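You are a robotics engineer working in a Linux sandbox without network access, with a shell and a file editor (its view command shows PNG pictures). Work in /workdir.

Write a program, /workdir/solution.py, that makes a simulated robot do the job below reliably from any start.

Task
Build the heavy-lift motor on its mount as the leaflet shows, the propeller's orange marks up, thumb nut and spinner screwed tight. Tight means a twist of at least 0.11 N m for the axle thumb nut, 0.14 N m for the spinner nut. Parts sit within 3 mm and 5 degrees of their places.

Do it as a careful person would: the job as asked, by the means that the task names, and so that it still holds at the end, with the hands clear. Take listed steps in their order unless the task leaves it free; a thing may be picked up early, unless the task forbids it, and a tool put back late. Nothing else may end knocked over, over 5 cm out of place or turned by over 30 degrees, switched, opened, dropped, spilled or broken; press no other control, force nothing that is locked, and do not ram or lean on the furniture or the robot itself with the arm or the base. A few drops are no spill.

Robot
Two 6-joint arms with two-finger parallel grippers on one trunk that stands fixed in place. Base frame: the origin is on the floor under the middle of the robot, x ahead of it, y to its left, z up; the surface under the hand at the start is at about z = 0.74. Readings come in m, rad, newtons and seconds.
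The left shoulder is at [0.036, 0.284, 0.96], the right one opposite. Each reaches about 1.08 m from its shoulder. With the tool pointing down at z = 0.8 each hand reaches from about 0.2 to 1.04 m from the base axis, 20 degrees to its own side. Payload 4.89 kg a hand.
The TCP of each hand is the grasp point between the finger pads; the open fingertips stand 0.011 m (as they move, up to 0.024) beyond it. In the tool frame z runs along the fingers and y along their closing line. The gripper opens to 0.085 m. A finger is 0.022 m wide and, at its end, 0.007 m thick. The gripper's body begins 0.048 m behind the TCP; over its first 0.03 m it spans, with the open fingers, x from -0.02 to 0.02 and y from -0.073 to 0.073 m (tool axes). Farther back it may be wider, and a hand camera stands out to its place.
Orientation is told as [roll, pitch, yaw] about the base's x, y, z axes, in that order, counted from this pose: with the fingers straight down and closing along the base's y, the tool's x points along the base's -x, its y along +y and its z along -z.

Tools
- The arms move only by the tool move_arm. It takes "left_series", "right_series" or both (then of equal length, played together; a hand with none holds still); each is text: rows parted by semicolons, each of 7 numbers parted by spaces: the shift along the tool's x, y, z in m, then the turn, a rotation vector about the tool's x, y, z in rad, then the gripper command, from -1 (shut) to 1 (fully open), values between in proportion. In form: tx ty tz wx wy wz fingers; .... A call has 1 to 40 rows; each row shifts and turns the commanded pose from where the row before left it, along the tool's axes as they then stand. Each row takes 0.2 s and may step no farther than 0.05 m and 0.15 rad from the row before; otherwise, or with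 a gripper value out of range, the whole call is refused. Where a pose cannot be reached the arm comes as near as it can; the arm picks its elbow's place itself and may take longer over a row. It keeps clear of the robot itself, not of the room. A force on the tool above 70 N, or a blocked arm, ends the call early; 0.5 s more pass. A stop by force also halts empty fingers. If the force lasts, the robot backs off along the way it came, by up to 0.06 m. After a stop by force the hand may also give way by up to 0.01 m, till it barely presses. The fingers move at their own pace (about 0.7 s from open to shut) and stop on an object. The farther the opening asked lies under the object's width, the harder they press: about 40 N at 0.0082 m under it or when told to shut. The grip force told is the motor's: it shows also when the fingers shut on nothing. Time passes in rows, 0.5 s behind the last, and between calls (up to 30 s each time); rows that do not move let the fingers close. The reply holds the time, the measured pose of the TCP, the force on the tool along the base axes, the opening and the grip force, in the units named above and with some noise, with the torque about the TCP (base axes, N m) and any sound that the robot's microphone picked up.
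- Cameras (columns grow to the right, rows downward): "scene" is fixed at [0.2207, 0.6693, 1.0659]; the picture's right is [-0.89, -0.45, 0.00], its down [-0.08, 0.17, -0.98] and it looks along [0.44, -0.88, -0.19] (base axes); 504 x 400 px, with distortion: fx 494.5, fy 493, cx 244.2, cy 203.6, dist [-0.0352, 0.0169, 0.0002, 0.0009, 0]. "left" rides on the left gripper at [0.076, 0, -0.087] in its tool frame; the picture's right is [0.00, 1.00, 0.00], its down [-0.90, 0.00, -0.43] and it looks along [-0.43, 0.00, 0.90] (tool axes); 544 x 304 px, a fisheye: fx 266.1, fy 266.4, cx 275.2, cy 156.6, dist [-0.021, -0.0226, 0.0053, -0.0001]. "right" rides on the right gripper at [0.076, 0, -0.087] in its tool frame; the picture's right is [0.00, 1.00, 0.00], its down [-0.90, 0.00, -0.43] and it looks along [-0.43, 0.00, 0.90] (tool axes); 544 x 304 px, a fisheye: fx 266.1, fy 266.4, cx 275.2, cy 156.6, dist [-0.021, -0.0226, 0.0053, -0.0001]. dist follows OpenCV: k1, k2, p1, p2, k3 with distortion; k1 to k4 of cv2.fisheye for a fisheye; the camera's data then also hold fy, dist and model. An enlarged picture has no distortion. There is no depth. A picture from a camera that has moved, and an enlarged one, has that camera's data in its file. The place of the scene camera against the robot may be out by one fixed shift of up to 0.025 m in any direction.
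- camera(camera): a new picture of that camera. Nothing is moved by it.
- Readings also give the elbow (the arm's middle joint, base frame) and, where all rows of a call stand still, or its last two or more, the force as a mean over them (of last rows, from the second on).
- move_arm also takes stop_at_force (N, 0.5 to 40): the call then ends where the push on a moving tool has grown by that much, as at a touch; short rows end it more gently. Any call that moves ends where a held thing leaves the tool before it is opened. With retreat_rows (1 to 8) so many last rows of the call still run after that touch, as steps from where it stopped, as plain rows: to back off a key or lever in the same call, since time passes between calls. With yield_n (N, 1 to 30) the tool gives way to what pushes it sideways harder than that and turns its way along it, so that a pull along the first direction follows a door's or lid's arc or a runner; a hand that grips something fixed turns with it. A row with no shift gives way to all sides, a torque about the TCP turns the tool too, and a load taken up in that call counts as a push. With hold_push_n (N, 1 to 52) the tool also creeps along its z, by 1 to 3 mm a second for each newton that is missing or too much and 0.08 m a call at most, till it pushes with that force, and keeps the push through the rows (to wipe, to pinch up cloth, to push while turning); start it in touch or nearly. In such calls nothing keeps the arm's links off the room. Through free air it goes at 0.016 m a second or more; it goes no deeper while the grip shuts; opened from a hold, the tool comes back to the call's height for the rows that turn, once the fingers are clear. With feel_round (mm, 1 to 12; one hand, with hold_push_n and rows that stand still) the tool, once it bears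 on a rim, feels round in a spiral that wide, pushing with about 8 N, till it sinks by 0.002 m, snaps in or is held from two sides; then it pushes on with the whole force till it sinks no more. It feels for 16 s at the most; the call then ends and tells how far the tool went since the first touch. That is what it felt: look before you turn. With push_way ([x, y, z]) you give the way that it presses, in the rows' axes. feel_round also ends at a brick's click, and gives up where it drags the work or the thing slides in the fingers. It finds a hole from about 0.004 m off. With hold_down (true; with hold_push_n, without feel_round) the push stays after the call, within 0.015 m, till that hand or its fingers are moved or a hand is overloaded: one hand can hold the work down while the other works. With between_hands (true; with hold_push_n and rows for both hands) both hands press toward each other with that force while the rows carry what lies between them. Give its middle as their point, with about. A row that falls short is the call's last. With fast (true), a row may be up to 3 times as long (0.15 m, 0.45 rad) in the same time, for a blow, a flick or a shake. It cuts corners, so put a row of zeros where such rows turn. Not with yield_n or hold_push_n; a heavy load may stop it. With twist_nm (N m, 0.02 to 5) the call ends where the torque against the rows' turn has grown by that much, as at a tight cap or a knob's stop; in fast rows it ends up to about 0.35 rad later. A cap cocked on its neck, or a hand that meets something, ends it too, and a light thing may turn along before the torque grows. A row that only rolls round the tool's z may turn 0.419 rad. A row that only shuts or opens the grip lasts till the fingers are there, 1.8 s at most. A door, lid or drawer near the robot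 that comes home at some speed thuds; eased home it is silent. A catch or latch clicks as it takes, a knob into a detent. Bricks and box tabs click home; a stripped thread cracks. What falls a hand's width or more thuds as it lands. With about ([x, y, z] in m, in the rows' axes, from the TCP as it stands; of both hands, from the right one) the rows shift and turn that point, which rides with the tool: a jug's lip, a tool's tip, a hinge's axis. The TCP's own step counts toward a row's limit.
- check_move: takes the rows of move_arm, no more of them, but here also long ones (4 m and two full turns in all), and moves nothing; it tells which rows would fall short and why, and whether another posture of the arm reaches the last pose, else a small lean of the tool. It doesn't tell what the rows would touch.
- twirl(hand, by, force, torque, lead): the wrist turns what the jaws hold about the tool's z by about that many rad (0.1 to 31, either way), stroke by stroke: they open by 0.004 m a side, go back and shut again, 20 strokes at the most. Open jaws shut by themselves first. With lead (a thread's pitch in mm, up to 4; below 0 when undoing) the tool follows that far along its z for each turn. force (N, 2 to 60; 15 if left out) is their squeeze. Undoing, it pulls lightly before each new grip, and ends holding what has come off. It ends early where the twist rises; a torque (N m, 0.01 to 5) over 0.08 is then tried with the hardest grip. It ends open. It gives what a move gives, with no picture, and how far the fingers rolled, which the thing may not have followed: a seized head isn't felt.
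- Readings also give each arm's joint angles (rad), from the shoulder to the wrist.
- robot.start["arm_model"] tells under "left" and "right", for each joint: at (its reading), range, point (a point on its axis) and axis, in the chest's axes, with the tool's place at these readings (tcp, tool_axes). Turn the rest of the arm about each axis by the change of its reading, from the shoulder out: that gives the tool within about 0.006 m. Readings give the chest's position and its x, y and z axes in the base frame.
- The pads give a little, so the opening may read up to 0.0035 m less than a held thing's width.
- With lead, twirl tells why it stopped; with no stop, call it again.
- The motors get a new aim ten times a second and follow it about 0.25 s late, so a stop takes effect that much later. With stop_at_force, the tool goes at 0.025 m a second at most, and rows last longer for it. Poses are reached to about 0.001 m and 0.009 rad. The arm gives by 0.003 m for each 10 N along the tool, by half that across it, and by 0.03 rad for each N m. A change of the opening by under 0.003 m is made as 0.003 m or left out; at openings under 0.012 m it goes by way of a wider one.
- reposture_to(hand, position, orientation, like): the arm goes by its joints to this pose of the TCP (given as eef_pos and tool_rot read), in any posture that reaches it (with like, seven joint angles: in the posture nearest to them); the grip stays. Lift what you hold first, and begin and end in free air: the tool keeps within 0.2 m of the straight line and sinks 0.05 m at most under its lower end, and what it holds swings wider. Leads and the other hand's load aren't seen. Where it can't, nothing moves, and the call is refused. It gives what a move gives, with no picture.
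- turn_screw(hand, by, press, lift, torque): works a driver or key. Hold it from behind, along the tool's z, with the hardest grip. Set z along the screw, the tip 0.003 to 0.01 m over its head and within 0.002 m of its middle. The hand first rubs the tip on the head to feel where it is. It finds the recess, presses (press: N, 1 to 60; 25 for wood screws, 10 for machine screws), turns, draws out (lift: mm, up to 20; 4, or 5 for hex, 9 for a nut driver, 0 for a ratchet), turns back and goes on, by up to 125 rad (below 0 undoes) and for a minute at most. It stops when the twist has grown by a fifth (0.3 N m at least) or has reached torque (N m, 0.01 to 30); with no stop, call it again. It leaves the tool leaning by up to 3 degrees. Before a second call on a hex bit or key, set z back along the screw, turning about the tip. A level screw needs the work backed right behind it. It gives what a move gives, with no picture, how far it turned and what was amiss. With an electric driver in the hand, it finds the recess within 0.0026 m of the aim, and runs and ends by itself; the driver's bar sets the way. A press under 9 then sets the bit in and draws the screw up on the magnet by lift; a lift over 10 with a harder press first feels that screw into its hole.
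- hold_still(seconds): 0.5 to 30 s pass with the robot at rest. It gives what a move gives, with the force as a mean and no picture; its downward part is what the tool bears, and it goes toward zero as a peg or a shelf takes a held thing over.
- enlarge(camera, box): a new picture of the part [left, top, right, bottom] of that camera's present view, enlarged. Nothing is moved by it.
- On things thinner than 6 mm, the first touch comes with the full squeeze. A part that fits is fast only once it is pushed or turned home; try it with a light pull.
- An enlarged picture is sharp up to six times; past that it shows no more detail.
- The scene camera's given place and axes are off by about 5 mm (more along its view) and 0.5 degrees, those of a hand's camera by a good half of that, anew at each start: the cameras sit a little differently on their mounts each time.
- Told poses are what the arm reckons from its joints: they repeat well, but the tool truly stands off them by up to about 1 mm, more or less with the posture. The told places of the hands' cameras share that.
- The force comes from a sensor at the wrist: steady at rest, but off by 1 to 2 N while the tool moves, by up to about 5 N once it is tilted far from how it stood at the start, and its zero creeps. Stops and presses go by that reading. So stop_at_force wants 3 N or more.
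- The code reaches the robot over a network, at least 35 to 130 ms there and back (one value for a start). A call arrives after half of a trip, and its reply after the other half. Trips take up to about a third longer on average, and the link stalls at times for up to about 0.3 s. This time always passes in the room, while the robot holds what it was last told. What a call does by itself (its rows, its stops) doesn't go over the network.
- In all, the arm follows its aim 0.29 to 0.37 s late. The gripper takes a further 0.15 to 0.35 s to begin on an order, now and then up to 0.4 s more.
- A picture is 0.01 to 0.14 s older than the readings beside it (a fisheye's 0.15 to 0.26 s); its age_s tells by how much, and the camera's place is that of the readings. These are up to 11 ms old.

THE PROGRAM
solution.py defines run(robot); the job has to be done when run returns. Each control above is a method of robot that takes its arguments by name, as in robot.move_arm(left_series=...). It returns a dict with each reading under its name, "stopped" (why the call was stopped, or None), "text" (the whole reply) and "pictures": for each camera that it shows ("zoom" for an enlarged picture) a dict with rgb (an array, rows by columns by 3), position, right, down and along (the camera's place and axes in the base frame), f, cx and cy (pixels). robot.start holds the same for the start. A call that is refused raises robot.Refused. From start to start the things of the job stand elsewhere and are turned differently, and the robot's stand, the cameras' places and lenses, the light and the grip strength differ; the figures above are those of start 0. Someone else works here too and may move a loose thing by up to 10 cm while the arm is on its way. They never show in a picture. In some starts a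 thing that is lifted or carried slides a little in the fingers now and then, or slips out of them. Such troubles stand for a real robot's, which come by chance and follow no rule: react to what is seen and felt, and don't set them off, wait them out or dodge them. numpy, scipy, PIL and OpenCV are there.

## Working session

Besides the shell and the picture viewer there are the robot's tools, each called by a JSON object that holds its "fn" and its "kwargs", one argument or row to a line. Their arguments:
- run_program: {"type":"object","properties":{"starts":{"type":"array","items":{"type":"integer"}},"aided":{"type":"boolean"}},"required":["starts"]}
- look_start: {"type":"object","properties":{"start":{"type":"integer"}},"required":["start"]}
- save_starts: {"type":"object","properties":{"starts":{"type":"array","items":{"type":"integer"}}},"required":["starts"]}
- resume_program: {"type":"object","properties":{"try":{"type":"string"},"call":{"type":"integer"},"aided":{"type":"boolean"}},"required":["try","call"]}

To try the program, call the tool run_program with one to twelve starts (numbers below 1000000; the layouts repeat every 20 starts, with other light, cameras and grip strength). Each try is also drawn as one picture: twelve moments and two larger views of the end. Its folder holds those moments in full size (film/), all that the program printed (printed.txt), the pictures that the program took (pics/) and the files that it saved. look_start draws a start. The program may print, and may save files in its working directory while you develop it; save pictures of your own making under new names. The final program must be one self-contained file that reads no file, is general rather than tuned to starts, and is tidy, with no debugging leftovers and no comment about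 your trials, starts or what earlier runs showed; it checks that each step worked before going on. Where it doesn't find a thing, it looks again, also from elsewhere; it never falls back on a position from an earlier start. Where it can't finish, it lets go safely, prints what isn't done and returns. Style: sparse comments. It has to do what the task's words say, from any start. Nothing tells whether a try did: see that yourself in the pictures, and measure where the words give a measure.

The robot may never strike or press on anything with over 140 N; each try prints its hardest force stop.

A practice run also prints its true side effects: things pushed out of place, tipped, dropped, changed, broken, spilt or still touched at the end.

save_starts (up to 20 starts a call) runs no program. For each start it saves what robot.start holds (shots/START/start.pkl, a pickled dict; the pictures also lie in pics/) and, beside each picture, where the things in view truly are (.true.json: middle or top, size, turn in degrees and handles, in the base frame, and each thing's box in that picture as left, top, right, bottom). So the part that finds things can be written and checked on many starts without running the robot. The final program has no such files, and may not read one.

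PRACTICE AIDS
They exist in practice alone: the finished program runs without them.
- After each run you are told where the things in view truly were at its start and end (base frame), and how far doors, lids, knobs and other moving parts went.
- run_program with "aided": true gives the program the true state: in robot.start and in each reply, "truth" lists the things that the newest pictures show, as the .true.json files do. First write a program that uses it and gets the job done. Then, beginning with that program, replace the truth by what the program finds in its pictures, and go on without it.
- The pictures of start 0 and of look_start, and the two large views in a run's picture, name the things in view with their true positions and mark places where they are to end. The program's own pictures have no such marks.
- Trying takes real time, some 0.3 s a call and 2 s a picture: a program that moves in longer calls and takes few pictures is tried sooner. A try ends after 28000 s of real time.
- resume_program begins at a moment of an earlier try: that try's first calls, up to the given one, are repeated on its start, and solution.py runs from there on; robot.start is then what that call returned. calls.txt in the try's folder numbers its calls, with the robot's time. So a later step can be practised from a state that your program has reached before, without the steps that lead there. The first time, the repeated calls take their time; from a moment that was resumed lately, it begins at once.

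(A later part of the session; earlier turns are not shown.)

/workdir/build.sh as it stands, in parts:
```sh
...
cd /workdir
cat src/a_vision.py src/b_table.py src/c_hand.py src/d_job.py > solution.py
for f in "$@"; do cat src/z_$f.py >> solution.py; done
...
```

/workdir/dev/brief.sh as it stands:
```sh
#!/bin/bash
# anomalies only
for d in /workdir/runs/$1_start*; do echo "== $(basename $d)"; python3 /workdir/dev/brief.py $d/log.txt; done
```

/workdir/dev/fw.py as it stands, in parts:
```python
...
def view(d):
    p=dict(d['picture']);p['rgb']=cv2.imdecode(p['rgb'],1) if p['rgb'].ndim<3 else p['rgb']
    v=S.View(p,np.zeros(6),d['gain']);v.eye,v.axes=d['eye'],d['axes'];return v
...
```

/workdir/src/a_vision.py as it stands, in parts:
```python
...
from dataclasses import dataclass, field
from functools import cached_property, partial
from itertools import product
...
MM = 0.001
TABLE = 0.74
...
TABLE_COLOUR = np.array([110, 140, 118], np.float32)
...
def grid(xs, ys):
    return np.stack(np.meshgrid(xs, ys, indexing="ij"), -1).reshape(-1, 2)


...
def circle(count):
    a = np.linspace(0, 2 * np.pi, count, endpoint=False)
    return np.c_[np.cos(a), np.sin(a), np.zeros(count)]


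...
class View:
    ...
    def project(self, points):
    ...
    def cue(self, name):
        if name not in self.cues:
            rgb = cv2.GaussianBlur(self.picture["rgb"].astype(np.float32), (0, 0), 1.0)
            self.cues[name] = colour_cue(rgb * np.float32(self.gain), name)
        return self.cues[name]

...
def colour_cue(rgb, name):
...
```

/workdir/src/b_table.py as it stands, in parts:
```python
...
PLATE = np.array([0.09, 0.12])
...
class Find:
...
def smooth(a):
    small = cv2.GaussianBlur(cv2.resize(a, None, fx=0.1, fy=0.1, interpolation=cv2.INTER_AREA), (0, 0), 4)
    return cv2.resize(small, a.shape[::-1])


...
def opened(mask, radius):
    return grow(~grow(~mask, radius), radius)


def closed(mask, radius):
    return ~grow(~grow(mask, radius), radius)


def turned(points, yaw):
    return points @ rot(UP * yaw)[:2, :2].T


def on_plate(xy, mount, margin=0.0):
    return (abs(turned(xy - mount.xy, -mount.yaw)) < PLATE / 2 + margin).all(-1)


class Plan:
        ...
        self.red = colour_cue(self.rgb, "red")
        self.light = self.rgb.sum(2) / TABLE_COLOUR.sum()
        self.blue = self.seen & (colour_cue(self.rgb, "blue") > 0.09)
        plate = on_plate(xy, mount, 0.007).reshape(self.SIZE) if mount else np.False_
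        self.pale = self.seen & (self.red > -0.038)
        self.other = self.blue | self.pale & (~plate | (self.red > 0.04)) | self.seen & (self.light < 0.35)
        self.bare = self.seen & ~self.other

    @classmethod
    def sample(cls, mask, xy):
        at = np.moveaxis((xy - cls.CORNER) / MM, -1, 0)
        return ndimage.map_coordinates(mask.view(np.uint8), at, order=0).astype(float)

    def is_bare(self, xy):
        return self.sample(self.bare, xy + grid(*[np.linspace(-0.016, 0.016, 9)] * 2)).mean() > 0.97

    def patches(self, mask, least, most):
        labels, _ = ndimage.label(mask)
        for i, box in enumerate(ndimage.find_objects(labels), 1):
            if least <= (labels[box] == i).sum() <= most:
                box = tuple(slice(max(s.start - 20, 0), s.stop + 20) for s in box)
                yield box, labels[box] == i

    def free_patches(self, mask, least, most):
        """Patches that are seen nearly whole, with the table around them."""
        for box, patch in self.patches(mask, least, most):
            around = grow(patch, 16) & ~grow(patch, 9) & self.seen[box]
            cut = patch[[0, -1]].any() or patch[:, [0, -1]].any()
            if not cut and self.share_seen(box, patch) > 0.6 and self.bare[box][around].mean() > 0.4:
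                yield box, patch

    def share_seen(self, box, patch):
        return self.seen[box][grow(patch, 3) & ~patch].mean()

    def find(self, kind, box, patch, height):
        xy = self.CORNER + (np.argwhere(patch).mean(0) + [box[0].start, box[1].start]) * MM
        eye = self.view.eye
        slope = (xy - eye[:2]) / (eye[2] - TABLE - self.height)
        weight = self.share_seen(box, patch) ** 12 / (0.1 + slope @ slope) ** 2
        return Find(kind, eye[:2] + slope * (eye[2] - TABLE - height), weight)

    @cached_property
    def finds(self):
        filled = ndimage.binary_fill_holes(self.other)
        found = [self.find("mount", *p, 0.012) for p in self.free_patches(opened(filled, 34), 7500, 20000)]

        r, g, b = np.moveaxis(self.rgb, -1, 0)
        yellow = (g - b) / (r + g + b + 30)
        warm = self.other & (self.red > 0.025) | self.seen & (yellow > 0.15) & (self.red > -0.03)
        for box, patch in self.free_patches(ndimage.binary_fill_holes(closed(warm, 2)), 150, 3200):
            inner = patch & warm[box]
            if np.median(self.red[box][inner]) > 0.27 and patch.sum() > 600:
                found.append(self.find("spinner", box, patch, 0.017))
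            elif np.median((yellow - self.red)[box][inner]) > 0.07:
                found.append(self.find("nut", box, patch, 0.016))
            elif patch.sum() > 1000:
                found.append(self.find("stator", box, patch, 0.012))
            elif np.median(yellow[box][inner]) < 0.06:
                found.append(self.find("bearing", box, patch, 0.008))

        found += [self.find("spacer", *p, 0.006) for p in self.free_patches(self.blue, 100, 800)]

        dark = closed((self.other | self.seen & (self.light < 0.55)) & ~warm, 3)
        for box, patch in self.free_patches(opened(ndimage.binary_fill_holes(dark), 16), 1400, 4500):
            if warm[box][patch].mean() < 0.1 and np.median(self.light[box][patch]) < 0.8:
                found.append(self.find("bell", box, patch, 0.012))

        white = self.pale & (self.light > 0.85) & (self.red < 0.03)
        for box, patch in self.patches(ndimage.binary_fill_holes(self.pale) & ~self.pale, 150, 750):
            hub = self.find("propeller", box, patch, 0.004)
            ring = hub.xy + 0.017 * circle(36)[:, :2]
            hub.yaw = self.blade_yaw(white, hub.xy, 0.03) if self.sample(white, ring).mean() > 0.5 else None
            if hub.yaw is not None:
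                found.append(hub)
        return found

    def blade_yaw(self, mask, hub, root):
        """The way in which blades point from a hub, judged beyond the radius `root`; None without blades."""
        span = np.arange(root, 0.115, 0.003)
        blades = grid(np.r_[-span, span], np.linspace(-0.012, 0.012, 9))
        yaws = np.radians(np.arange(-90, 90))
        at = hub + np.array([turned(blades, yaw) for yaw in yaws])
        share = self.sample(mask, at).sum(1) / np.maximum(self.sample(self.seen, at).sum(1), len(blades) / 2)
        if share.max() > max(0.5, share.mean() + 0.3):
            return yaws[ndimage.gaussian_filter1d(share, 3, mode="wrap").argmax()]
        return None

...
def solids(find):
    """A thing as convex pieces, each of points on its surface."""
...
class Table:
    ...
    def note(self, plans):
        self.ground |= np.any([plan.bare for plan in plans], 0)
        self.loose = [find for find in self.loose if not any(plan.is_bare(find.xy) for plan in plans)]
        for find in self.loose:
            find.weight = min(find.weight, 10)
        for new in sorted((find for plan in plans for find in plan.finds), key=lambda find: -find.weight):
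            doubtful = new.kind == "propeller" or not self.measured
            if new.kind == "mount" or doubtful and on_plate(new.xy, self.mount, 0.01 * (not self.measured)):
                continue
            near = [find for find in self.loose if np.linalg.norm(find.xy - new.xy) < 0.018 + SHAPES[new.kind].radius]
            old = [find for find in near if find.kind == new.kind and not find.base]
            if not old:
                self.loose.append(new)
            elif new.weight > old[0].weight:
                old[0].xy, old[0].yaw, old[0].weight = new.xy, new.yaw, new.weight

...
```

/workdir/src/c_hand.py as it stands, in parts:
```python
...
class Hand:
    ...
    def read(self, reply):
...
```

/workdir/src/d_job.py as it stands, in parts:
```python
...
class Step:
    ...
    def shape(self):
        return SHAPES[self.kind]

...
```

{"fn": "run_program", "kwargs": {
  "starts": [76,77,78,79,80,81,82,83,84,85,86,95],
  "aided": true
}}

```text
start 76: the program ran to its end; ended at 907 s after 335 calls; force stops 0; side effects: none; picture: runs/032_start76/film.png
truly, at the start (base frame, m): wound stator middle [0.6, 0.28, 0.747], turned 156.0 degrees; ball bearing middle [0.746, 0.092, 0.744], turned -133.0 degrees; bearing spacer middle [0.736, 0.169, 0.745], turned -5.0 degrees; ball bearing middle [0.841, -0.144, 0.744], turned -108.0 degrees; rotor bell middle [0.654, -0.263, 0.769], turned -167.0 degrees; two-blade propeller middle [0.731, -0.079, 0.744], turned -98.0 degrees; axle thumb nut middle [0.776, 0.27, 0.753], turned 9.0 degrees; spinner nut middle [0.548, 0.02, 0.758], turned 5.0 degrees
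truly, at the end (base frame, m): wound stator middle [0.675, 0.02, 0.8], turned 156.0 degrees; rotor bell middle [0.675, 0.02, 0.822], turned -167.0 degrees; two-blade propeller middle [0.675, 0.02, 0.841], turned -88.0 degrees; spinner nut middle [0.675, 0.02, 0.864], turned 10.0 degrees
The motor is built.

start 77: the program ran to its end; ended at 813 s after 321 calls; force stops 0; side effects: none; picture: runs/032_start77/film.png
truly, at the start (base frame, m): wound stator middle [0.828, -0.186, 0.747], turned 20.0 degrees; ball bearing middle [0.821, 0.199, 0.744], turned -56.0 degrees; bearing spacer middle [0.711, 0.055, 0.745], turned 45.0 degrees; ball bearing middle [0.571, -0.064, 0.744], turned -49.0 degrees; rotor bell middle [0.745, -0.283, 0.769], turned 85.0 degrees; two-blade propeller middle [0.724, -0.466, 0.744], turned 163.0 degrees; axle thumb nut middle [0.667, 0.07, 0.753], turned 37.0 degrees; spinner nut middle [0.697, -0.172, 0.758], turned -145.0 degrees
truly, at the end (base frame, m): wound stator middle [0.725, -0.08, 0.8], turned 20.0 degrees; rotor bell middle [0.725, -0.08, 0.822], turned 115.0 degrees; two-blade propeller middle [0.726, -0.08, 0.841], turned 92.0 degrees; axle thumb nut middle [0.725, -0.08, 0.851], turned 29.0 degrees; spinner nut middle [0.725, -0.08, 0.864], turned 159.0 degrees
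The motor is built.

start 78: the program ran to its end; ended at 783 s after 285 calls; force stops 0; side effects: none; picture: runs/032_start78/film.png
truly, at the start (base frame, m): wound stator middle [0.582, -0.004, 0.747], turned 102.0 degrees; ball bearing middle [0.436, 0.118, 0.744], turned -48.0 degrees; bearing spacer middle [0.828, -0.07, 0.745], turned -33.0 degrees; ball bearing middle [0.706, 0.235, 0.744], turned 8.0 degrees; rotor bell middle [0.624, -0.179, 0.769], turned -5.0 degrees; two-blade propeller middle [0.569, -0.466, 0.744], turned 1.0 degrees; axle thumb nut middle [0.692, -0.235, 0.753], turned 139.0 degrees; spinner nut middle [0.798, -0.156, 0.758], turned 168.0 degrees
truly, at the end (base frame, m): wound stator middle [0.675, -0.08, 0.8], turned 102.0 degrees; ball bearing middle [0.675, -0.08, 0.83], turned -48.0 degrees; rotor bell middle [0.675, -0.08, 0.822], turned -26.0 degrees; two-blade propeller middle [0.676, -0.08, 0.841], turned 89.0 degrees; axle thumb nut middle [0.675, -0.08, 0.851], turned 123.0 degrees; spinner nut middle [0.675, -0.08, 0.864], turned 131.0 degrees
The motor is built.

start 79: the program ran to its end; ended at 847 s after 313 calls; force stops 0; side effects: none; picture: runs/032_start79/film.png
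truly, at the start (base frame, m): wound stator middle [0.725, 0.179, 0.747], turned 155.0 degrees; ball bearing middle [0.683, 0.348, 0.744], turned 169.0 degrees; bearing spacer middle [0.513, 0.142, 0.745], turned 92.0 degrees; ball bearing middle [0.468, 0.217, 0.744], turned 166.0 degrees; rotor bell middle [0.511, -0.054, 0.769], turned 54.0 degrees; two-blade propeller middle [0.687, -0.356, 0.744], turned 57.0 degrees; axle thumb nut middle [0.699, 0.259, 0.753], turned 16.0 degrees; spinner nut middle [0.617, 0.112, 0.758], turned -59.0 degrees
truly, at the end (base frame, m): wound stator middle [0.675, 0.02, 0.8], turned 155.0 degrees; rotor bell middle [0.675, 0.02, 0.822], turned 54.0 degrees; two-blade propeller middle [0.675, 0.02, 0.841], turned 90.0 degrees; spinner nut middle [0.675, 0.02, 0.863], turned -52.0 degrees
The motor is built.

start 80: the program ran to its end; ended at 816 s after 310 calls; force stops 0; side effects: none; picture: runs/032_start80/film.png
truly, at the start (base frame, m): wound stator middle [0.537, -0.125, 0.747], turned 132.0 degrees; ball bearing middle [0.766, 0.215, 0.744], turned 156.0 degrees; bearing spacer middle [0.701, -0.004, 0.745], turned -33.0 degrees; ball bearing middle [0.508, 0.081, 0.744], turned -27.0 degrees; rotor bell middle [0.599, 0.126, 0.769], turned 80.0 degrees; two-blade propeller middle [0.57, -0.358, 0.744], turned 98.0 degrees; axle thumb nut middle [0.67, 0.171, 0.753], turned -62.0 degrees; spinner nut middle [0.69, -0.17, 0.758], turned 135.0 degrees
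truly, at the end (base frame, m): wound stator middle [0.625, -0.03, 0.8], turned 124.0 degrees; rotor bell middle [0.625, -0.03, 0.822], turned 80.0 degrees; two-blade propeller middle [0.625, -0.03, 0.841], turned 90.0 degrees; axle thumb nut middle [0.625, -0.03, 0.851], turned -67.0 degrees; spinner nut middle [0.625, -0.03, 0.864], turned 127.0 degrees
The motor is built.

start 81: the program did not end by itself; ended at 81 s after 41 calls; force stops 0; side effects: none; picture: runs/032_start81/film.png
truly, at the start (base frame, m): wound stator middle [0.759, -0.188, 0.747], turned -93.0 degrees; ball bearing middle [0.704, 0.187, 0.744], turned -12.0 degrees; bearing spacer middle [0.571, 0.07, 0.745], turned -161.0 degrees; ball bearing middle [0.532, -0.24, 0.744], turned 170.0 degrees; rotor bell middle [0.748, 0.016, 0.769], turned 73.0 degrees; two-blade propeller middle [0.816, -0.363, 0.744], turned -150.0 degrees; axle thumb nut middle [0.544, 0.194, 0.753], turned 165.0 degrees; spinner nut middle [0.569, -0.037, 0.758], turned -47.0 degrees; leaflet middle [0.913, -0.035, 0.873], turned -90.0 degrees
truly, at the end (base frame, m): wound stator middle [0.759, -0.188, 0.747], turned -93.0 degrees; ball bearing middle [0.704, 0.187, 0.744], turned -12.0 degrees; bearing spacer middle [0.571, 0.07, 0.745], turned -161.0 degrees; ball bearing middle [0.532, -0.24, 0.744], turned 170.0 degrees; rotor bell middle [0.748, 0.016, 0.769], turned 73.0 degrees; two-blade propeller middle [0.816, -0.363, 0.744], turned -150.0 degrees; axle thumb nut middle [0.544, 0.194, 0.753], turned 165.0 degrees; spinner nut middle [0.569, -0.037, 0.758], turned -47.0 degrees; leaflet middle [0.913, -0.035, 0.873], turned -90.0 degrees

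start 82: the program ran to its end; ended at 1116 s after 424 calls; force stops 0; side effects: none; picture: runs/032_start82/film.png
truly, at the start (base frame, m): wound stator middle [0.54, -0.173, 0.747], turned -164.0 degrees; ball bearing middle [0.711, 0.096, 0.744], turned 154.0 degrees; bearing spacer middle [0.413, 0.176, 0.745], turned 128.0 degrees; ball bearing middle [0.541, 0.049, 0.744], turned 72.0 degrees; rotor bell middle [0.687, 0.013, 0.769], turned 54.0 degrees; two-blade propeller middle [0.635, -0.367, 0.744], turned 165.0 degrees; axle thumb nut middle [0.419, -0.031, 0.753], turned 112.0 degrees; spinner nut middle [0.768, -0.209, 0.758], turned 176.0 degrees
truly, at the end (base frame, m): wound stator middle [0.625, -0.13, 0.8], turned -164.0 degrees; rotor bell middle [0.626, -0.13, 0.822], turned 53.0 degrees; two-blade propeller middle [0.626, -0.13, 0.841], turned 89.0 degrees; spinner nut middle [0.626, -0.13, 0.864], turned 115.0 degrees
The motor is built.

start 83: the program ran to its end; ended at 905 s after 349 calls; force stops 0; side effects: none; picture: runs/032_start83/film.png
truly, at the start (base frame, m): wound stator middle [0.71, 0.285, 0.747], turned -11.0 degrees; ball bearing middle [0.66, 0.192, 0.744], turned 42.0 degrees; bearing spacer middle [0.743, 0.164, 0.745], turned -65.0 degrees; ball bearing middle [0.535, 0.092, 0.744], turned 161.0 degrees; rotor bell middle [0.785, -0.279, 0.769], turned 132.0 degrees; two-blade propeller middle [0.685, -0.334, 0.744], turned -87.0 degrees; axle thumb nut middle [0.66, 0.093, 0.753], turned 22.0 degrees; spinner nut middle [0.615, -0.057, 0.758], turned 1.0 degrees; leaflet middle [0.935, 0.024, 0.873], turned -101.0 degrees
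truly, at the end (base frame, m): wound stator middle [0.675, 0.02, 0.8], turned -11.0 degrees; rotor bell middle [0.675, 0.02, 0.822], turned 132.0 degrees; two-blade propeller middle [0.676, 0.021, 0.841], turned -90.0 degrees; axle thumb nut middle [0.675, 0.02, 0.851], turned -51.0 degrees; spinner nut middle [0.675, 0.02, 0.864], turned -36.0 degrees
The motor is built.

start 84: the program ran to its end; ended at 800 s after 301 calls; force stops 0; side effects: none; picture: runs/032_start84/film.png
truly, at the start (base frame, m): wound stator middle [0.676, 0.135, 0.747], turned 155.0 degrees; ball bearing middle [0.604, 0.164, 0.744], turned -51.0 degrees; bearing spacer middle [0.755, -0.019, 0.745], turned 59.0 degrees; ball bearing middle [0.572, 0.109, 0.744], turned 144.0 degrees; rotor bell middle [0.628, -0.096, 0.769], turned 46.0 degrees; two-blade propeller middle [0.818, -0.026, 0.744], turned -90.0 degrees; axle thumb nut middle [0.603, 0.035, 0.753], turned 20.0 degrees; spinner nut middle [0.752, -0.084, 0.758], turned -104.0 degrees
truly, at the end (base frame, m): wound stator middle [0.675, 0.02, 0.8], turned 152.0 degrees; rotor bell middle [0.675, 0.02, 0.822], turned 46.0 degrees; two-blade propeller middle [0.675, 0.02, 0.841], turned -91.0 degrees; axle thumb nut middle [0.675, 0.02, 0.851], turned 5.0 degrees; spinner nut middle [0.675, 0.02, 0.863], turned -102.0 degrees
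The motor is built.

start 85: the program ran to its end; ended at 762 s after 295 calls; force stops 0; side effects: none; picture: runs/032_start85/film.png
truly, at the start (base frame, m): wound stator middle [0.516, -0.082, 0.747], turned -122.0 degrees; ball bearing middle [0.611, 0.001, 0.744], turned 38.0 degrees; bearing spacer middle [0.738, 0.109, 0.745], turned -87.0 degrees; ball bearing middle [0.733, -0.219, 0.744], turned -145.0 degrees; rotor bell middle [0.537, -0.216, 0.769], turned 57.0 degrees; two-blade propeller middle [0.673, -0.397, 0.744], turned 122.0 degrees; axle thumb nut middle [0.651, 0.053, 0.753], turned 30.0 degrees; spinner nut middle [0.773, -0.133, 0.758], turned -150.0 degrees
truly, at the end (base frame, m): wound stator middle [0.625, -0.08, 0.8], turned -122.0 degrees; rotor bell middle [0.626, -0.08, 0.822], turned 56.0 degrees; two-blade propeller middle [0.626, -0.08, 0.841], turned 90.0 degrees; axle thumb nut middle [0.625, -0.08, 0.851], turned 24.0 degrees; spinner nut middle [0.626, -0.08, 0.863], turned -149.0 degrees
The motor is built.

start 86: the program ran to its end; ended at 798 s after 299 calls; force stops 0; side effects: none; picture: runs/032_start86/film.png
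truly, at the start (base frame, m): wound stator middle [0.76, 0.291, 0.747], turned -20.0 degrees; ball bearing middle [0.696, 0.215, 0.744], turned -124.0 degrees; bearing spacer middle [0.636, -0.123, 0.745], turned 14.0 degrees; ball bearing middle [0.572, 0.047, 0.744], turned -110.0 degrees; rotor bell middle [0.424, -0.24, 0.769], turned 12.0 degrees; two-blade propeller middle [0.791, -0.271, 0.744], turned 87.0 degrees; axle thumb nut middle [0.73, 0.052, 0.753], turned 88.0 degrees; spinner nut middle [0.693, -0.32, 0.758], turned 9.0 degrees
truly, at the end (base frame, m): wound stator middle [0.675, -0.03, 0.8], turned -20.0 degrees; rotor bell middle [0.675, -0.03, 0.822], turned 12.0 degrees; two-blade propeller middle [0.676, -0.03, 0.841], turned 91.0 degrees; axle thumb nut middle [0.675, -0.03, 0.851], turned 53.0 degrees; spinner nut middle [0.675, -0.03, 0.864], turned 10.0 degrees
The motor is built.

start 95: the program did not end by itself; ended at 28 s after 14 calls; force stops 0; side effects: none; picture: runs/032_start95/film.png
truly, at the start (base frame, m): wound stator middle [0.499, 0.179, 0.747], turned 178.0 degrees; ball bearing middle [0.59, 0.284, 0.744], turned 83.0 degrees; bearing spacer middle [0.663, 0.157, 0.745], turned 70.0 degrees; ball bearing middle [0.512, 0.079, 0.744], turned -41.0 degrees; rotor bell middle [0.659, -0.141, 0.769], turned 29.0 degrees; two-blade propeller middle [0.731, 0.131, 0.744], turned -86.0 degrees; axle thumb nut middle [0.577, 0.16, 0.753], turned 108.0 degrees; spinner nut middle [0.536, -0.035, 0.758], turned 152.0 degrees
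truly, at the end (base frame, m): wound stator middle [0.499, 0.179, 0.747], turned 178.0 degrees; ball bearing middle [0.59, 0.284, 0.744], turned 83.0 degrees; bearing spacer middle [0.663, 0.157, 0.745], turned 70.0 degrees; ball bearing middle [0.512, 0.079, 0.744], turned -41.0 degrees; rotor bell middle [0.659, -0.141, 0.769], turned 29.0 degrees; two-blade propeller middle [0.731, 0.131, 0.744], turned -86.0 degrees; axle thumb nut middle [0.577, 0.16, 0.753], turned 108.0 degrees; spinner nut middle [0.536, -0.035, 0.758], turned 152.0 degrees; leaflet middle [0.926, 0.092, 0.873], turned -88.0 degrees
```

```bash
cd /workdir; for s in 81 95; do ls -la runs/032_start$s; cat runs/032_start$s/printed.txt; tail -4 runs/032_start$s/log.txt | cut -c1-200; tail -2 runs/032_start$s/calls.txt; done; free -m; nproc; cat /sys/fs/cgroup/memory.max /sys/fs/cgroup/memory.peak /sys/fs/cgroup/memory.events 2>/dev/null; df -h /workdir /tmp; dmesg 2>/dev/null | tail -5
```

```text
total 1248
drwxr-xr-x   4 agent agent    4096 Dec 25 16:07 .
drwxr-xr-x 111 agent agent    4096 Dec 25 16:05 ..
-rw-r--r--   1 agent agent     738 Jan  1  1970 calls.txt
drwxr-xr-x   2 agent agent    4096 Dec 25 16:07 film
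-rw-r--r--   1 agent agent 1178714 Jan  1  1970 film.png
-rw-r--r--   1 agent agent    4233 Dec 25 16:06 log.txt
drwxr-xr-x   2 agent agent    4096 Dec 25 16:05 pics
-rw-r--r--   1 agent agent       0 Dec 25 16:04 printed.txt
-rw-r--r--   1 agent agent   67716 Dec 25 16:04 solution.py
38 enlar r calibrate>zoom
39 move_ r prepare>calibrate t75.2 [0.6253,-0.1312,0.8896] [0.003,0.0,-1.4] F[0.5,0.0,0.4] T0.02 gap 0.0853 0.0
40 enlar r calibrate>zoom
41 move_ r prepare>calibrate t80.5 [0.6253,-0.1309,0.89] [0.002,-0.002,1.4] F[0.3,0.1,-0.2] T-0.01 gap 0.0853 0.1
40 75.3 s enlarge
41 80.5 s move_arm
total 948
drwxr-xr-x   4 agent agent   4096 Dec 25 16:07 .
drwxr-xr-x 111 agent agent   4096 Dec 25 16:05 ..
-rw-r--r--   1 agent agent    239 Jan  1  1970 calls.txt
drwxr-xr-x   2 agent agent   4096 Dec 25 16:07 film
-rw-r--r--   1 agent agent 874721 Jan  1  1970 film.png
-rw-r--r--   1 agent agent   2104 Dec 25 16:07 log.txt
drwxr-xr-x   2 agent agent   4096 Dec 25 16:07 pics
-rw-r--r--   1 agent agent      0 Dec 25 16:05 printed.txt
-rw-r--r--   1 agent agent  67716 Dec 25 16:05 solution.py
12 camer l plan>look
# finds moun[0.626 0.069] bear[0.59  0.281] spac[0.664 0.154] bell[ 0.658 -0.144] prop[0.731 0.129]
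13 move_ r prepare>survey t27.4 [0.7197,-0.2193,1.0601] [0.0,0.002,0.0] F[-0.3,-0.7,0.7] T0.01 gap 0.085 0.1
14 camer r plan>look
13 27.4 s move_arm
14 27.6 s camera
               total        used        free      shared  buff/cache   available
Mem:            3984         337        3536          13         336        3647
Swap:              0           0           0
2
Filesystem      Size  Used Avail Use% Mounted on
/dev/vda        252G  8.5G   73G  11% /
/dev/vda        252G  8.5G   73G  11% /
```

```bash
cd /workdir && python3 dev/t_mem.py > /tmp/mem_before.txt; python3 - <<'E'
p='src/b_table.py';s=open(p).read()
old=s[s.index("def on_plate("):s.index("    @classmethod")]
new='''def off_plate(xy, mount):
    return (abs(turned(xy - mount.xy, -mount.yaw)) - PLATE / 2).max(-1)


class Plan:
    """A wide picture laid flat, 1 mm a pixel, less the `hidden` solids. A mount's plate counts as table."""
    CORNER, SIZE = np.array([0.22, -0.88]), (860, 1560)

    def __init__(self, view, hidden, mount=None, height=0.006):
        self.eye, self.height, picture = view.eye, height, view.picture
        knots = self.CORNER + grid(*(np.arange(4.5, size, 10) for size in self.SIZE)) * MM
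        uv = self.spread(view.project(np.c_[knots, np.full(len(knots), TABLE + height)]))
        v, u = np.indices(picture["rgb"].shape[:2])
        usable = (np.hypot(u - picture["cx"], v - picture["cy"]) < 0.95 * picture["f"]).astype(np.uint8)
        for points in hidden:
            cv2.fillConvexPoly(usable, cv2.convexHull(view.project(points).round().astype(np.int32)), 0)
        self.seen = cv2.remap(cv2.erode(usable, np.ones((5, 5))), uv, None, cv2.INTER_NEAREST) > 0
        rgb = cv2.remap(np.float32(picture["rgb"] * view.gain), uv, None, cv2.INTER_LINEAR, None, cv2.BORDER_REPLICATE)
        green = np.float32(self.seen & (colour_cue(rgb, "red") < -0.04))
        for channel, level in zip(np.moveaxis(rgb, -1, 0), TABLE_COLOUR):
            channel *= (smooth(green) + 1e-3) / (smooth(channel * green) / level + 1e-3)
        red, light = colour_cue(rgb, "red"), rgb.sum(2) / TABLE_COLOUR.sum()
        yellow = (rgb[..., 1] - rgb[..., 2]) / (light * TABLE_COLOUR.sum() + 30)
        blue, pale = self.seen & (colour_cue(rgb, "blue") > 0.09), self.seen & (red > -0.038)
        del uv, rgb, channel, green
        plate = self.spread(off_plate(knots, mount)) < 0.007 if mount else np.False_
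        self.other = blue | pale & (~plate | (red > 0.04)) | self.seen & (light < 0.35)
        self.bare = self.seen & ~self.other
        self.finds = [*self.turned_parts(red, yellow, light, blue), *self.propellers(pale, red, light)]

    def spread(self, knots):
        return cv2.resize(np.float32(knots).reshape(self.SIZE[0] // 10, self.SIZE[1] // 10, -1), self.SIZE[::-1])

'''
s=s.replace(old,new)
old=s[s.index("    def find(self, kind, box"):s.index("    def blade_yaw(")]
new='''    def find(self, kind, box, patch, height):
        xy = self.CORNER + (np.argwhere(patch).mean(0) + [box[0].start, box[1].start]) * MM
        slope = (xy - self.eye[:2]) / (self.eye[2] - TABLE - self.height)
        weight = self.share_seen(box, patch) ** 12 / (0.1 + slope @ slope) ** 2
        return Find(kind, self.eye[:2] + slope * (self.eye[2] - TABLE - height), weight)

    def turned_parts(self, red, yellow, light, blue):
        for box, patch in self.free_patches(opened(ndimage.binary_fill_holes(self.other), 34), 7500, 20000):
            yield self.find("mount", box, patch, 0.012)

        warm = self.other & (red > 0.025) | self.seen & (yellow > 0.15) & (red > -0.03)
        for box, patch in self.free_patches(ndimage.binary_fill_holes(closed(warm, 2)), 150, 3200):
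            reds, yellows = (cue[box][patch & warm[box]] for cue in (red, yellow))
            if np.median(reds) > 0.27 and patch.sum() > 600:
                yield self.find("spinner", box, patch, 0.017)
            elif np.median(yellows - reds) > 0.07:
                yield self.find("nut", box, patch, 0.016)
            elif patch.sum() > 1000:
                yield self.find("stator", box, patch, 0.012)
            elif np.median(yellows) < 0.06:
                yield self.find("bearing", box, patch, 0.008)

        for box, patch in self.free_patches(blue, 100, 800):
            yield self.find("spacer", box, patch, 0.006)

        dark = closed((self.other | self.seen & (light < 0.55)) & ~warm, 3)
        for box, patch in self.free_patches(opened(ndimage.binary_fill_holes(dark), 16), 1400, 4500):
            if warm[box][patch].mean() < 0.1 and np.median(light[box][patch]) < 0.8:
                yield self.find("bell", box, patch, 0.012)

    def propellers(self, pale, red, light):
        white = pale & (light > 0.85) & (red < 0.03)
        for box, patch in self.patches(ndimage.binary_fill_holes(pale) & ~pale, 150, 750):
            hub = self.find("propeller", box, patch, 0.004)
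            ring = hub.xy + 0.017 * circle(36)[:, :2]
            hub.yaw = self.blade_yaw(white, hub.xy, 0.03) if self.sample(white, ring).mean() > 0.5 else None
            if hub.yaw is not None:
                yield hub

'''
s=s.replace(old,new)
s=s.replace("""            doubtful = new.kind == "propeller" or not self.measured
            if new.kind == "mount" or doubtful and on_plate(new.xy, self.mount, 0.01 * (not self.measured)):
                continue
""","""            beside = off_plate(new.xy, self.mount)
            if new.kind == "mount" or new.kind == "propeller" and beside < 0 or not self.measured and beside < 0.01:
                continue
""")
open(p,'w').write(s)
p='src/a_vision.py';s=open(p).read()
s=s.replace("from functools import cached_property, partial","from functools import partial")
open(p,'w').write(s)
E
grep -n "on_plate" src/*.py; python3 dev/t_mem.py; cat /tmp/mem_before.txt | tail -6
```

```text
base 92
loaded 103
plans 192 3.5187483729999993
Find(kind='leaflet', xy=array([0.884, 0.056]), weight=np.float64(0.9030691736559162), yaw=np.float64(0.0), base=0.0, misses=[]) 192 4.829559052
[('spin', 0.5484, 0.0196), ('stat', 0.6028, 0.2831), ('bell', 0.6446, -0.2606)]
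[('spin', 0.541, 0.0207), ('stat', 0.5962, 0.2807), ('bell', 0.6446, -0.2608)]
[('moun', 0.6778, 0.0194), ('moun', 0.9407, 0.2576), ('spin', 0.5509, 0.0207), ('bear', 0.7495, 0.0945), ('nut', 0.7824, 0.2772), ('spac', 0.7402, 0.1733), ('bell', 0.6574, -0.2598), ('prop', 0.735, -0.0749)]
[('moun', 0.6683, 0.0231), ('spin', 0.5416, 0.0227), ('stat', 0.595, 0.281), ('bear', 0.7357, 0.0917), ('nut', 0.774, 0.2691), ('bear', 0.8325, -0.1434), ('spac', 0.7313, 0.1681), ('bell', 0.646, -0.2594), ('prop', 0.7237, -0.0815)]
[('moun', 0.67, 0.0214), ('stat', 0.5951, 0.2826), ('bear', 0.7416, 0.0918), ('nut', 0.7741, 0.2721), ('bear', 0.8352, -0.1451), ('spac', 0.7322, 0.1696), ('bell', 0.6475, -0.2661), ('prop', 0.725, -0.0806)]
[('moun', 0.6782, 0.0121), ('moun', 0.9333, -0.1053), ('bear', 0.7496, 0.0948), ('nut', 0.7813, 0.278), ('bear', 0.843, -0.1424), ('spac', 0.7399, 0.1731), ('bell', 0.6566, -0.2605), ('prop', 0.7337, -0.0756)]
[('spin', 0.5484, 0.0196), ('stat', 0.6027, 0.2831), ('bell', 0.6446, -0.2606)]
[('spin', 0.541, 0.0207), ('stat', 0.5962, 0.2806), ('bell', 0.6447, -0.2608)]
[('moun', 0.6778, 0.0194), ('moun', 0.9407, 0.2576), ('spin', 0.5509, 0.0207), ('bear', 0.7496, 0.0945), ('nut', 0.7824, 0.2771), ('spac', 0.7402, 0.1732), ('bell', 0.6575, -0.2599), ('prop', 0.735, -0.0749)]
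[('moun', 0.6683, 0.0231), ('spin', 0.5417, 0.0228), ('stat', 0.595, 0.2811), ('bear', 0.7357, 0.0917), ('nut', 0.7739, 0.2691), ('bear', 0.8325, -0.1434), ('spac', 0.7313, 0.168), ('bell', 0.646, -0.2594), ('prop', 0.7237, -0.0815)]
[('moun', 0.67, 0.0214), ('stat', 0.595, 0.2826), ('bear', 0.7416, 0.0918), ('nut', 0.7741, 0.2721), ('bear', 0.8352, -0.1451), ('spac', 0.7322, 0.1696), ('bell', 0.6475, -0.2657), ('prop', 0.725, -0.0806)]
[('moun', 0.6782, 0.0121), ('moun', 0.9333, -0.1053), ('bear', 0.7496, 0.0948), ('nut', 0.7813, 0.278), ('bear', 0.843, -0.1424), ('spac', 0.7399, 0.173), ('bell', 0.6566, -0.2605), ('prop', 0.7337, -0.0757)]
```

```bash
cd /workdir; cat dev/brief.py; dev/brief.sh 032 | cut -c1-170
```

```text
import sys,re,numpy as np
L=open(sys.argv[1]).read().split('\n');W=int(sys.argv[2]) if sys.argv[2:] else 170
num=lambda s:np.array([float(x) for x in re.findall(r'-?\d+\.?\d*(?:e-?\d+)?',s)])
n=0
for i,l in enumerate(L):
    show=False;l=re.sub(' +',' ',l)
    if l[:1].isdigit(): n=l.split()[0]
    neg='NEG' in ''.join(L[i+1:i+4])
    if l.startswith('# fit') and 'is_on' not in l:
        mv=num(re.search(r'moved \[(.*?)\]',l).group(1));m=float(l.split()[-1])
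        show=(np.linalg.norm(mv)>1.1 or m<0.35) and False if 'has_slid' in l else (np.linalg.norm(mv)>2 or m<0.4)
    elif l.startswith('# fit'): pass
    elif l.startswith('# pose'):
        v=num(l);show=(v[-1]<0.6 or v[-2]>5.5 or abs(v[-3]-0.74)>0.002) and 'astray' not in L[i+1]
    elif l.startswith('# lowered'):
        v=num(l);show=abs(v[0]-(6.2 if 'nut' in l else 4.5 if 'spinner' in l else 0))>1.5
    elif l.startswith('# is_on'):
        v=num(l);show=not neg and v[0]>0.44 and (v[0]<0.55 or v[1]>0.07 or np.hypot(*v[3:5])>1.3 or abs(v[2])>1.3 and not 3<v[2]<7.5)
    elif l.startswith('# astray'): show=num(l)[0]>0.45
    elif l.startswith('# NEG'): show='True' in l
    elif l.startswith('# grip'): show='False' in l or 'None' in l or num(l)[-1]>10
    elif l.startswith('# twist'): show='True' not in l or num(l)[-1]<(0.13 if 'nut' in l else 0.16)
    elif l.startswith('# blades'): show='None' in l or False
    elif l.startswith('# finds') or l.startswith('# real'): pass
    elif l.startswith('# TROUBLE'): show='left the tool' not in l
    elif l.startswith('# '): show=True
    elif 'STOP' in l:
        show=not(('touch' in l and ('lower' in l or 'set_down' in l)) or 'rose to the torque' in l or 'screw' in l and 'torque' in l)
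        l=re.sub(r' F\[.*? gap',' gap',l).replace('the held thing left the tool; the commanded pose is now the measured one','DROP')
    elif 'Error' in l or '++' in l and 'twirl' not in l and ('stops so far' not in l or 'leant' in l) or 'leant' in l: show=True
    elif re.search(r'tilt \d\d+>',l): show=True;l=' '.join(x for x in re.findall('<.*?>',l) if re.search(r'tilt \d\d+>',x))
    if show: print(' %s: '%n+l.replace('np.','')[:W])
== 032_start76
 179: 179 move_ l _all>lower t355.9 [0.7764,0.2694,0.8506] [0.002,0.0,-0.002] gap 0.0175 0.1 STOP stopped in row 4 (left hand): DROP
 182: <nut [0.772,0.318,0.753] z[0.74,0.765] y2.0 tilt 180>
 193: # pose nut moved [2. 0.4] at [0.7714 0.3181 0.7663] tilt 179.9 match 0.81
 193: # grip thumb nut 3.14 (True, ([ 0. , -0.5 , 0.05]), (1.1), False, (53.3))
 205: <nut [0.708,0.31,0.751] z[0.732,0.769] y-34.0 tilt 81>
 209: # pose nut moved [2. 0.9] at [0.7132 0.3214 0.7481] tilt 81.5 match 0.76
 209: # grip thumb nut 1.42 (True, ([ 0. , -0.5 , 1.13]), (0.92), False, (10.2))
== 032_start77
 52: # pose stator moved [1.5 1. ] at [ 0.8292 -0.1863 0.7373] tilt 3.1 match 0.98
== 032_start78
== 032_start79
 137: # TROUBLE the upper bearing has slid in the fingers
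== 032_start80
 59: 59 move_ r _all>lower t113.2 [0.5364,-0.125,0.8898] [0.002,-0.001,0.0] gap 0.044 0.0 STOP stopped in row 7 (right hand): DROP
 84: # lowered stator 3.6
 99: # fit bearing grasp moved [0. 0. 0.] at [0.7649 0.2138 0.74 ] tilt 0.0 match 0.00
== 032_start81
== 032_start82
 244: 244 move_ r _all>lower t587.1 [0.767,-0.2086,0.9142] [0.0,-0.001,-0.002] gap 0.0312 0.1 STOP stopped in row 8 (right hand): DROP ++ heard: thud
 247: <nut [0.745,-0.333,0.757] z[0.73,0.785] y179.0 tilt 143>
 258: # pose spinner moved [-1.1 5.6] at [ 0.741 -0.3438 0.7736] tilt 144.0 match 0.83
 258: # grip spinner 2.51 (True, ([ 0. , -0.5, -1.8]), (1.1), False, (33.7))
 265: 265 move_ r fetch>set_down t640.1 [0.6833,-0.3196,0.8229] [0.001,-0.002,-1.874] gap 0.0312 0.1 STOP stopped in row 5 (right hand): DROP
 268: <nut [0.74,-0.288,0.757] z[0.732,0.783] y171.0 tilt 143>
 279: # pose spinner moved [-0.6 5.6] at [ 0.7367 -0.2999 0.7726] tilt 142.7 match 0.83
 279: # grip spinner 2.49 (True, ([ 0. , -0.5 , -1.75]), (1.1), False, (33.1))
 292: <nut [0.684,-0.271,0.758] z[0.735,0.78] y174.0 tilt 90>
 298: # pose spinner moved [ 0. -2.4] at [ 0.685 -0.2528 0.7569] tilt 88.6 match 0.81
 298: # grip spinner 1.55 (True, ([ 0. , -0.5 , 1.46]), (1.05), False, (10.6))
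 303: 303 move_ r set_down>straighten t743.4 [0.679,-0.3055,0.832] [0.0,-0.249,1.457] gap 0.0304 0.0 STOP stopped in row 7 (right hand): DROP
 307: <nut [0.685,-0.276,0.757] z[0.73,0.784] y172.0 tilt 143>
 318: # pose spinner moved [-2.7 -3.7] at [ 0.6875 -0.2656 0.7718] tilt 143.0 match 0.78
 318: # grip spinner 2.49 (True, ([ 0. , -0.5, 1.3]), (1.1), False, (33.8))
 324: 324 move_ r fetch>set_down t801.9 [0.6765,-0.3362,0.8231] [0.0,0.0,-0.148] gap 0.0312 0.0 STOP stopped in row 13 (right hand): DROP
 327: <nut [0.63,-0.314,0.757] z[0.727,0.787] y-133.0 tilt 124>
 338: # pose spinner moved [ 2. -3.8] at [ 0.6212 -0.3008 0.7675] tilt 122.9 match 0.78
 338: # grip spinner 2.14 (True, ([ 0. , -0.5 , 2.09]), (1.1), False, (24.6))
 344: 344 move_ r fetch>set_down t856.5 [0.6438,-0.352,0.816] [0.002,0.0,0.431] gap 0.0304 0.0 STOP stopped in row 15 (right hand): DROP
 347: <nut [0.558,-0.025,0.758] z[0.734,0.781] y-96.0 tilt 90>
 358: # pose spinner moved [3.4 0.6] at [ 0.5382 -0.0229 0.756 ] tilt 86.7 match 0.91
 358: # grip spinner 1.51 (True, ([0. , 0. , 3.02]), (1.1), False_, (21.7))
== 032_start83
 65: # lowered stator 3.3
 86: # TROUBLE the lower bearing has slid in the fingers
 111: 111 move_ l _all>lower t220.1 [0.5342,0.0921,0.8373] [0.0,-0.002,-0.002] gap 0.022 0.1 STOP stopped in row 5 (left hand): DROP
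== 032_start84
 55: # fit stator grasp moved [0. 0. 0.] at [0.675 0.1346 0.74 ] tilt 0.0 match 0.00
== 032_start85
 239: # fit spinner grasp moved [0. 0.1 0. ] at [ 0.7722 -0.1337 0.74 ] tilt 0.0 match 0.00
== 032_start86
== 032_start95
```

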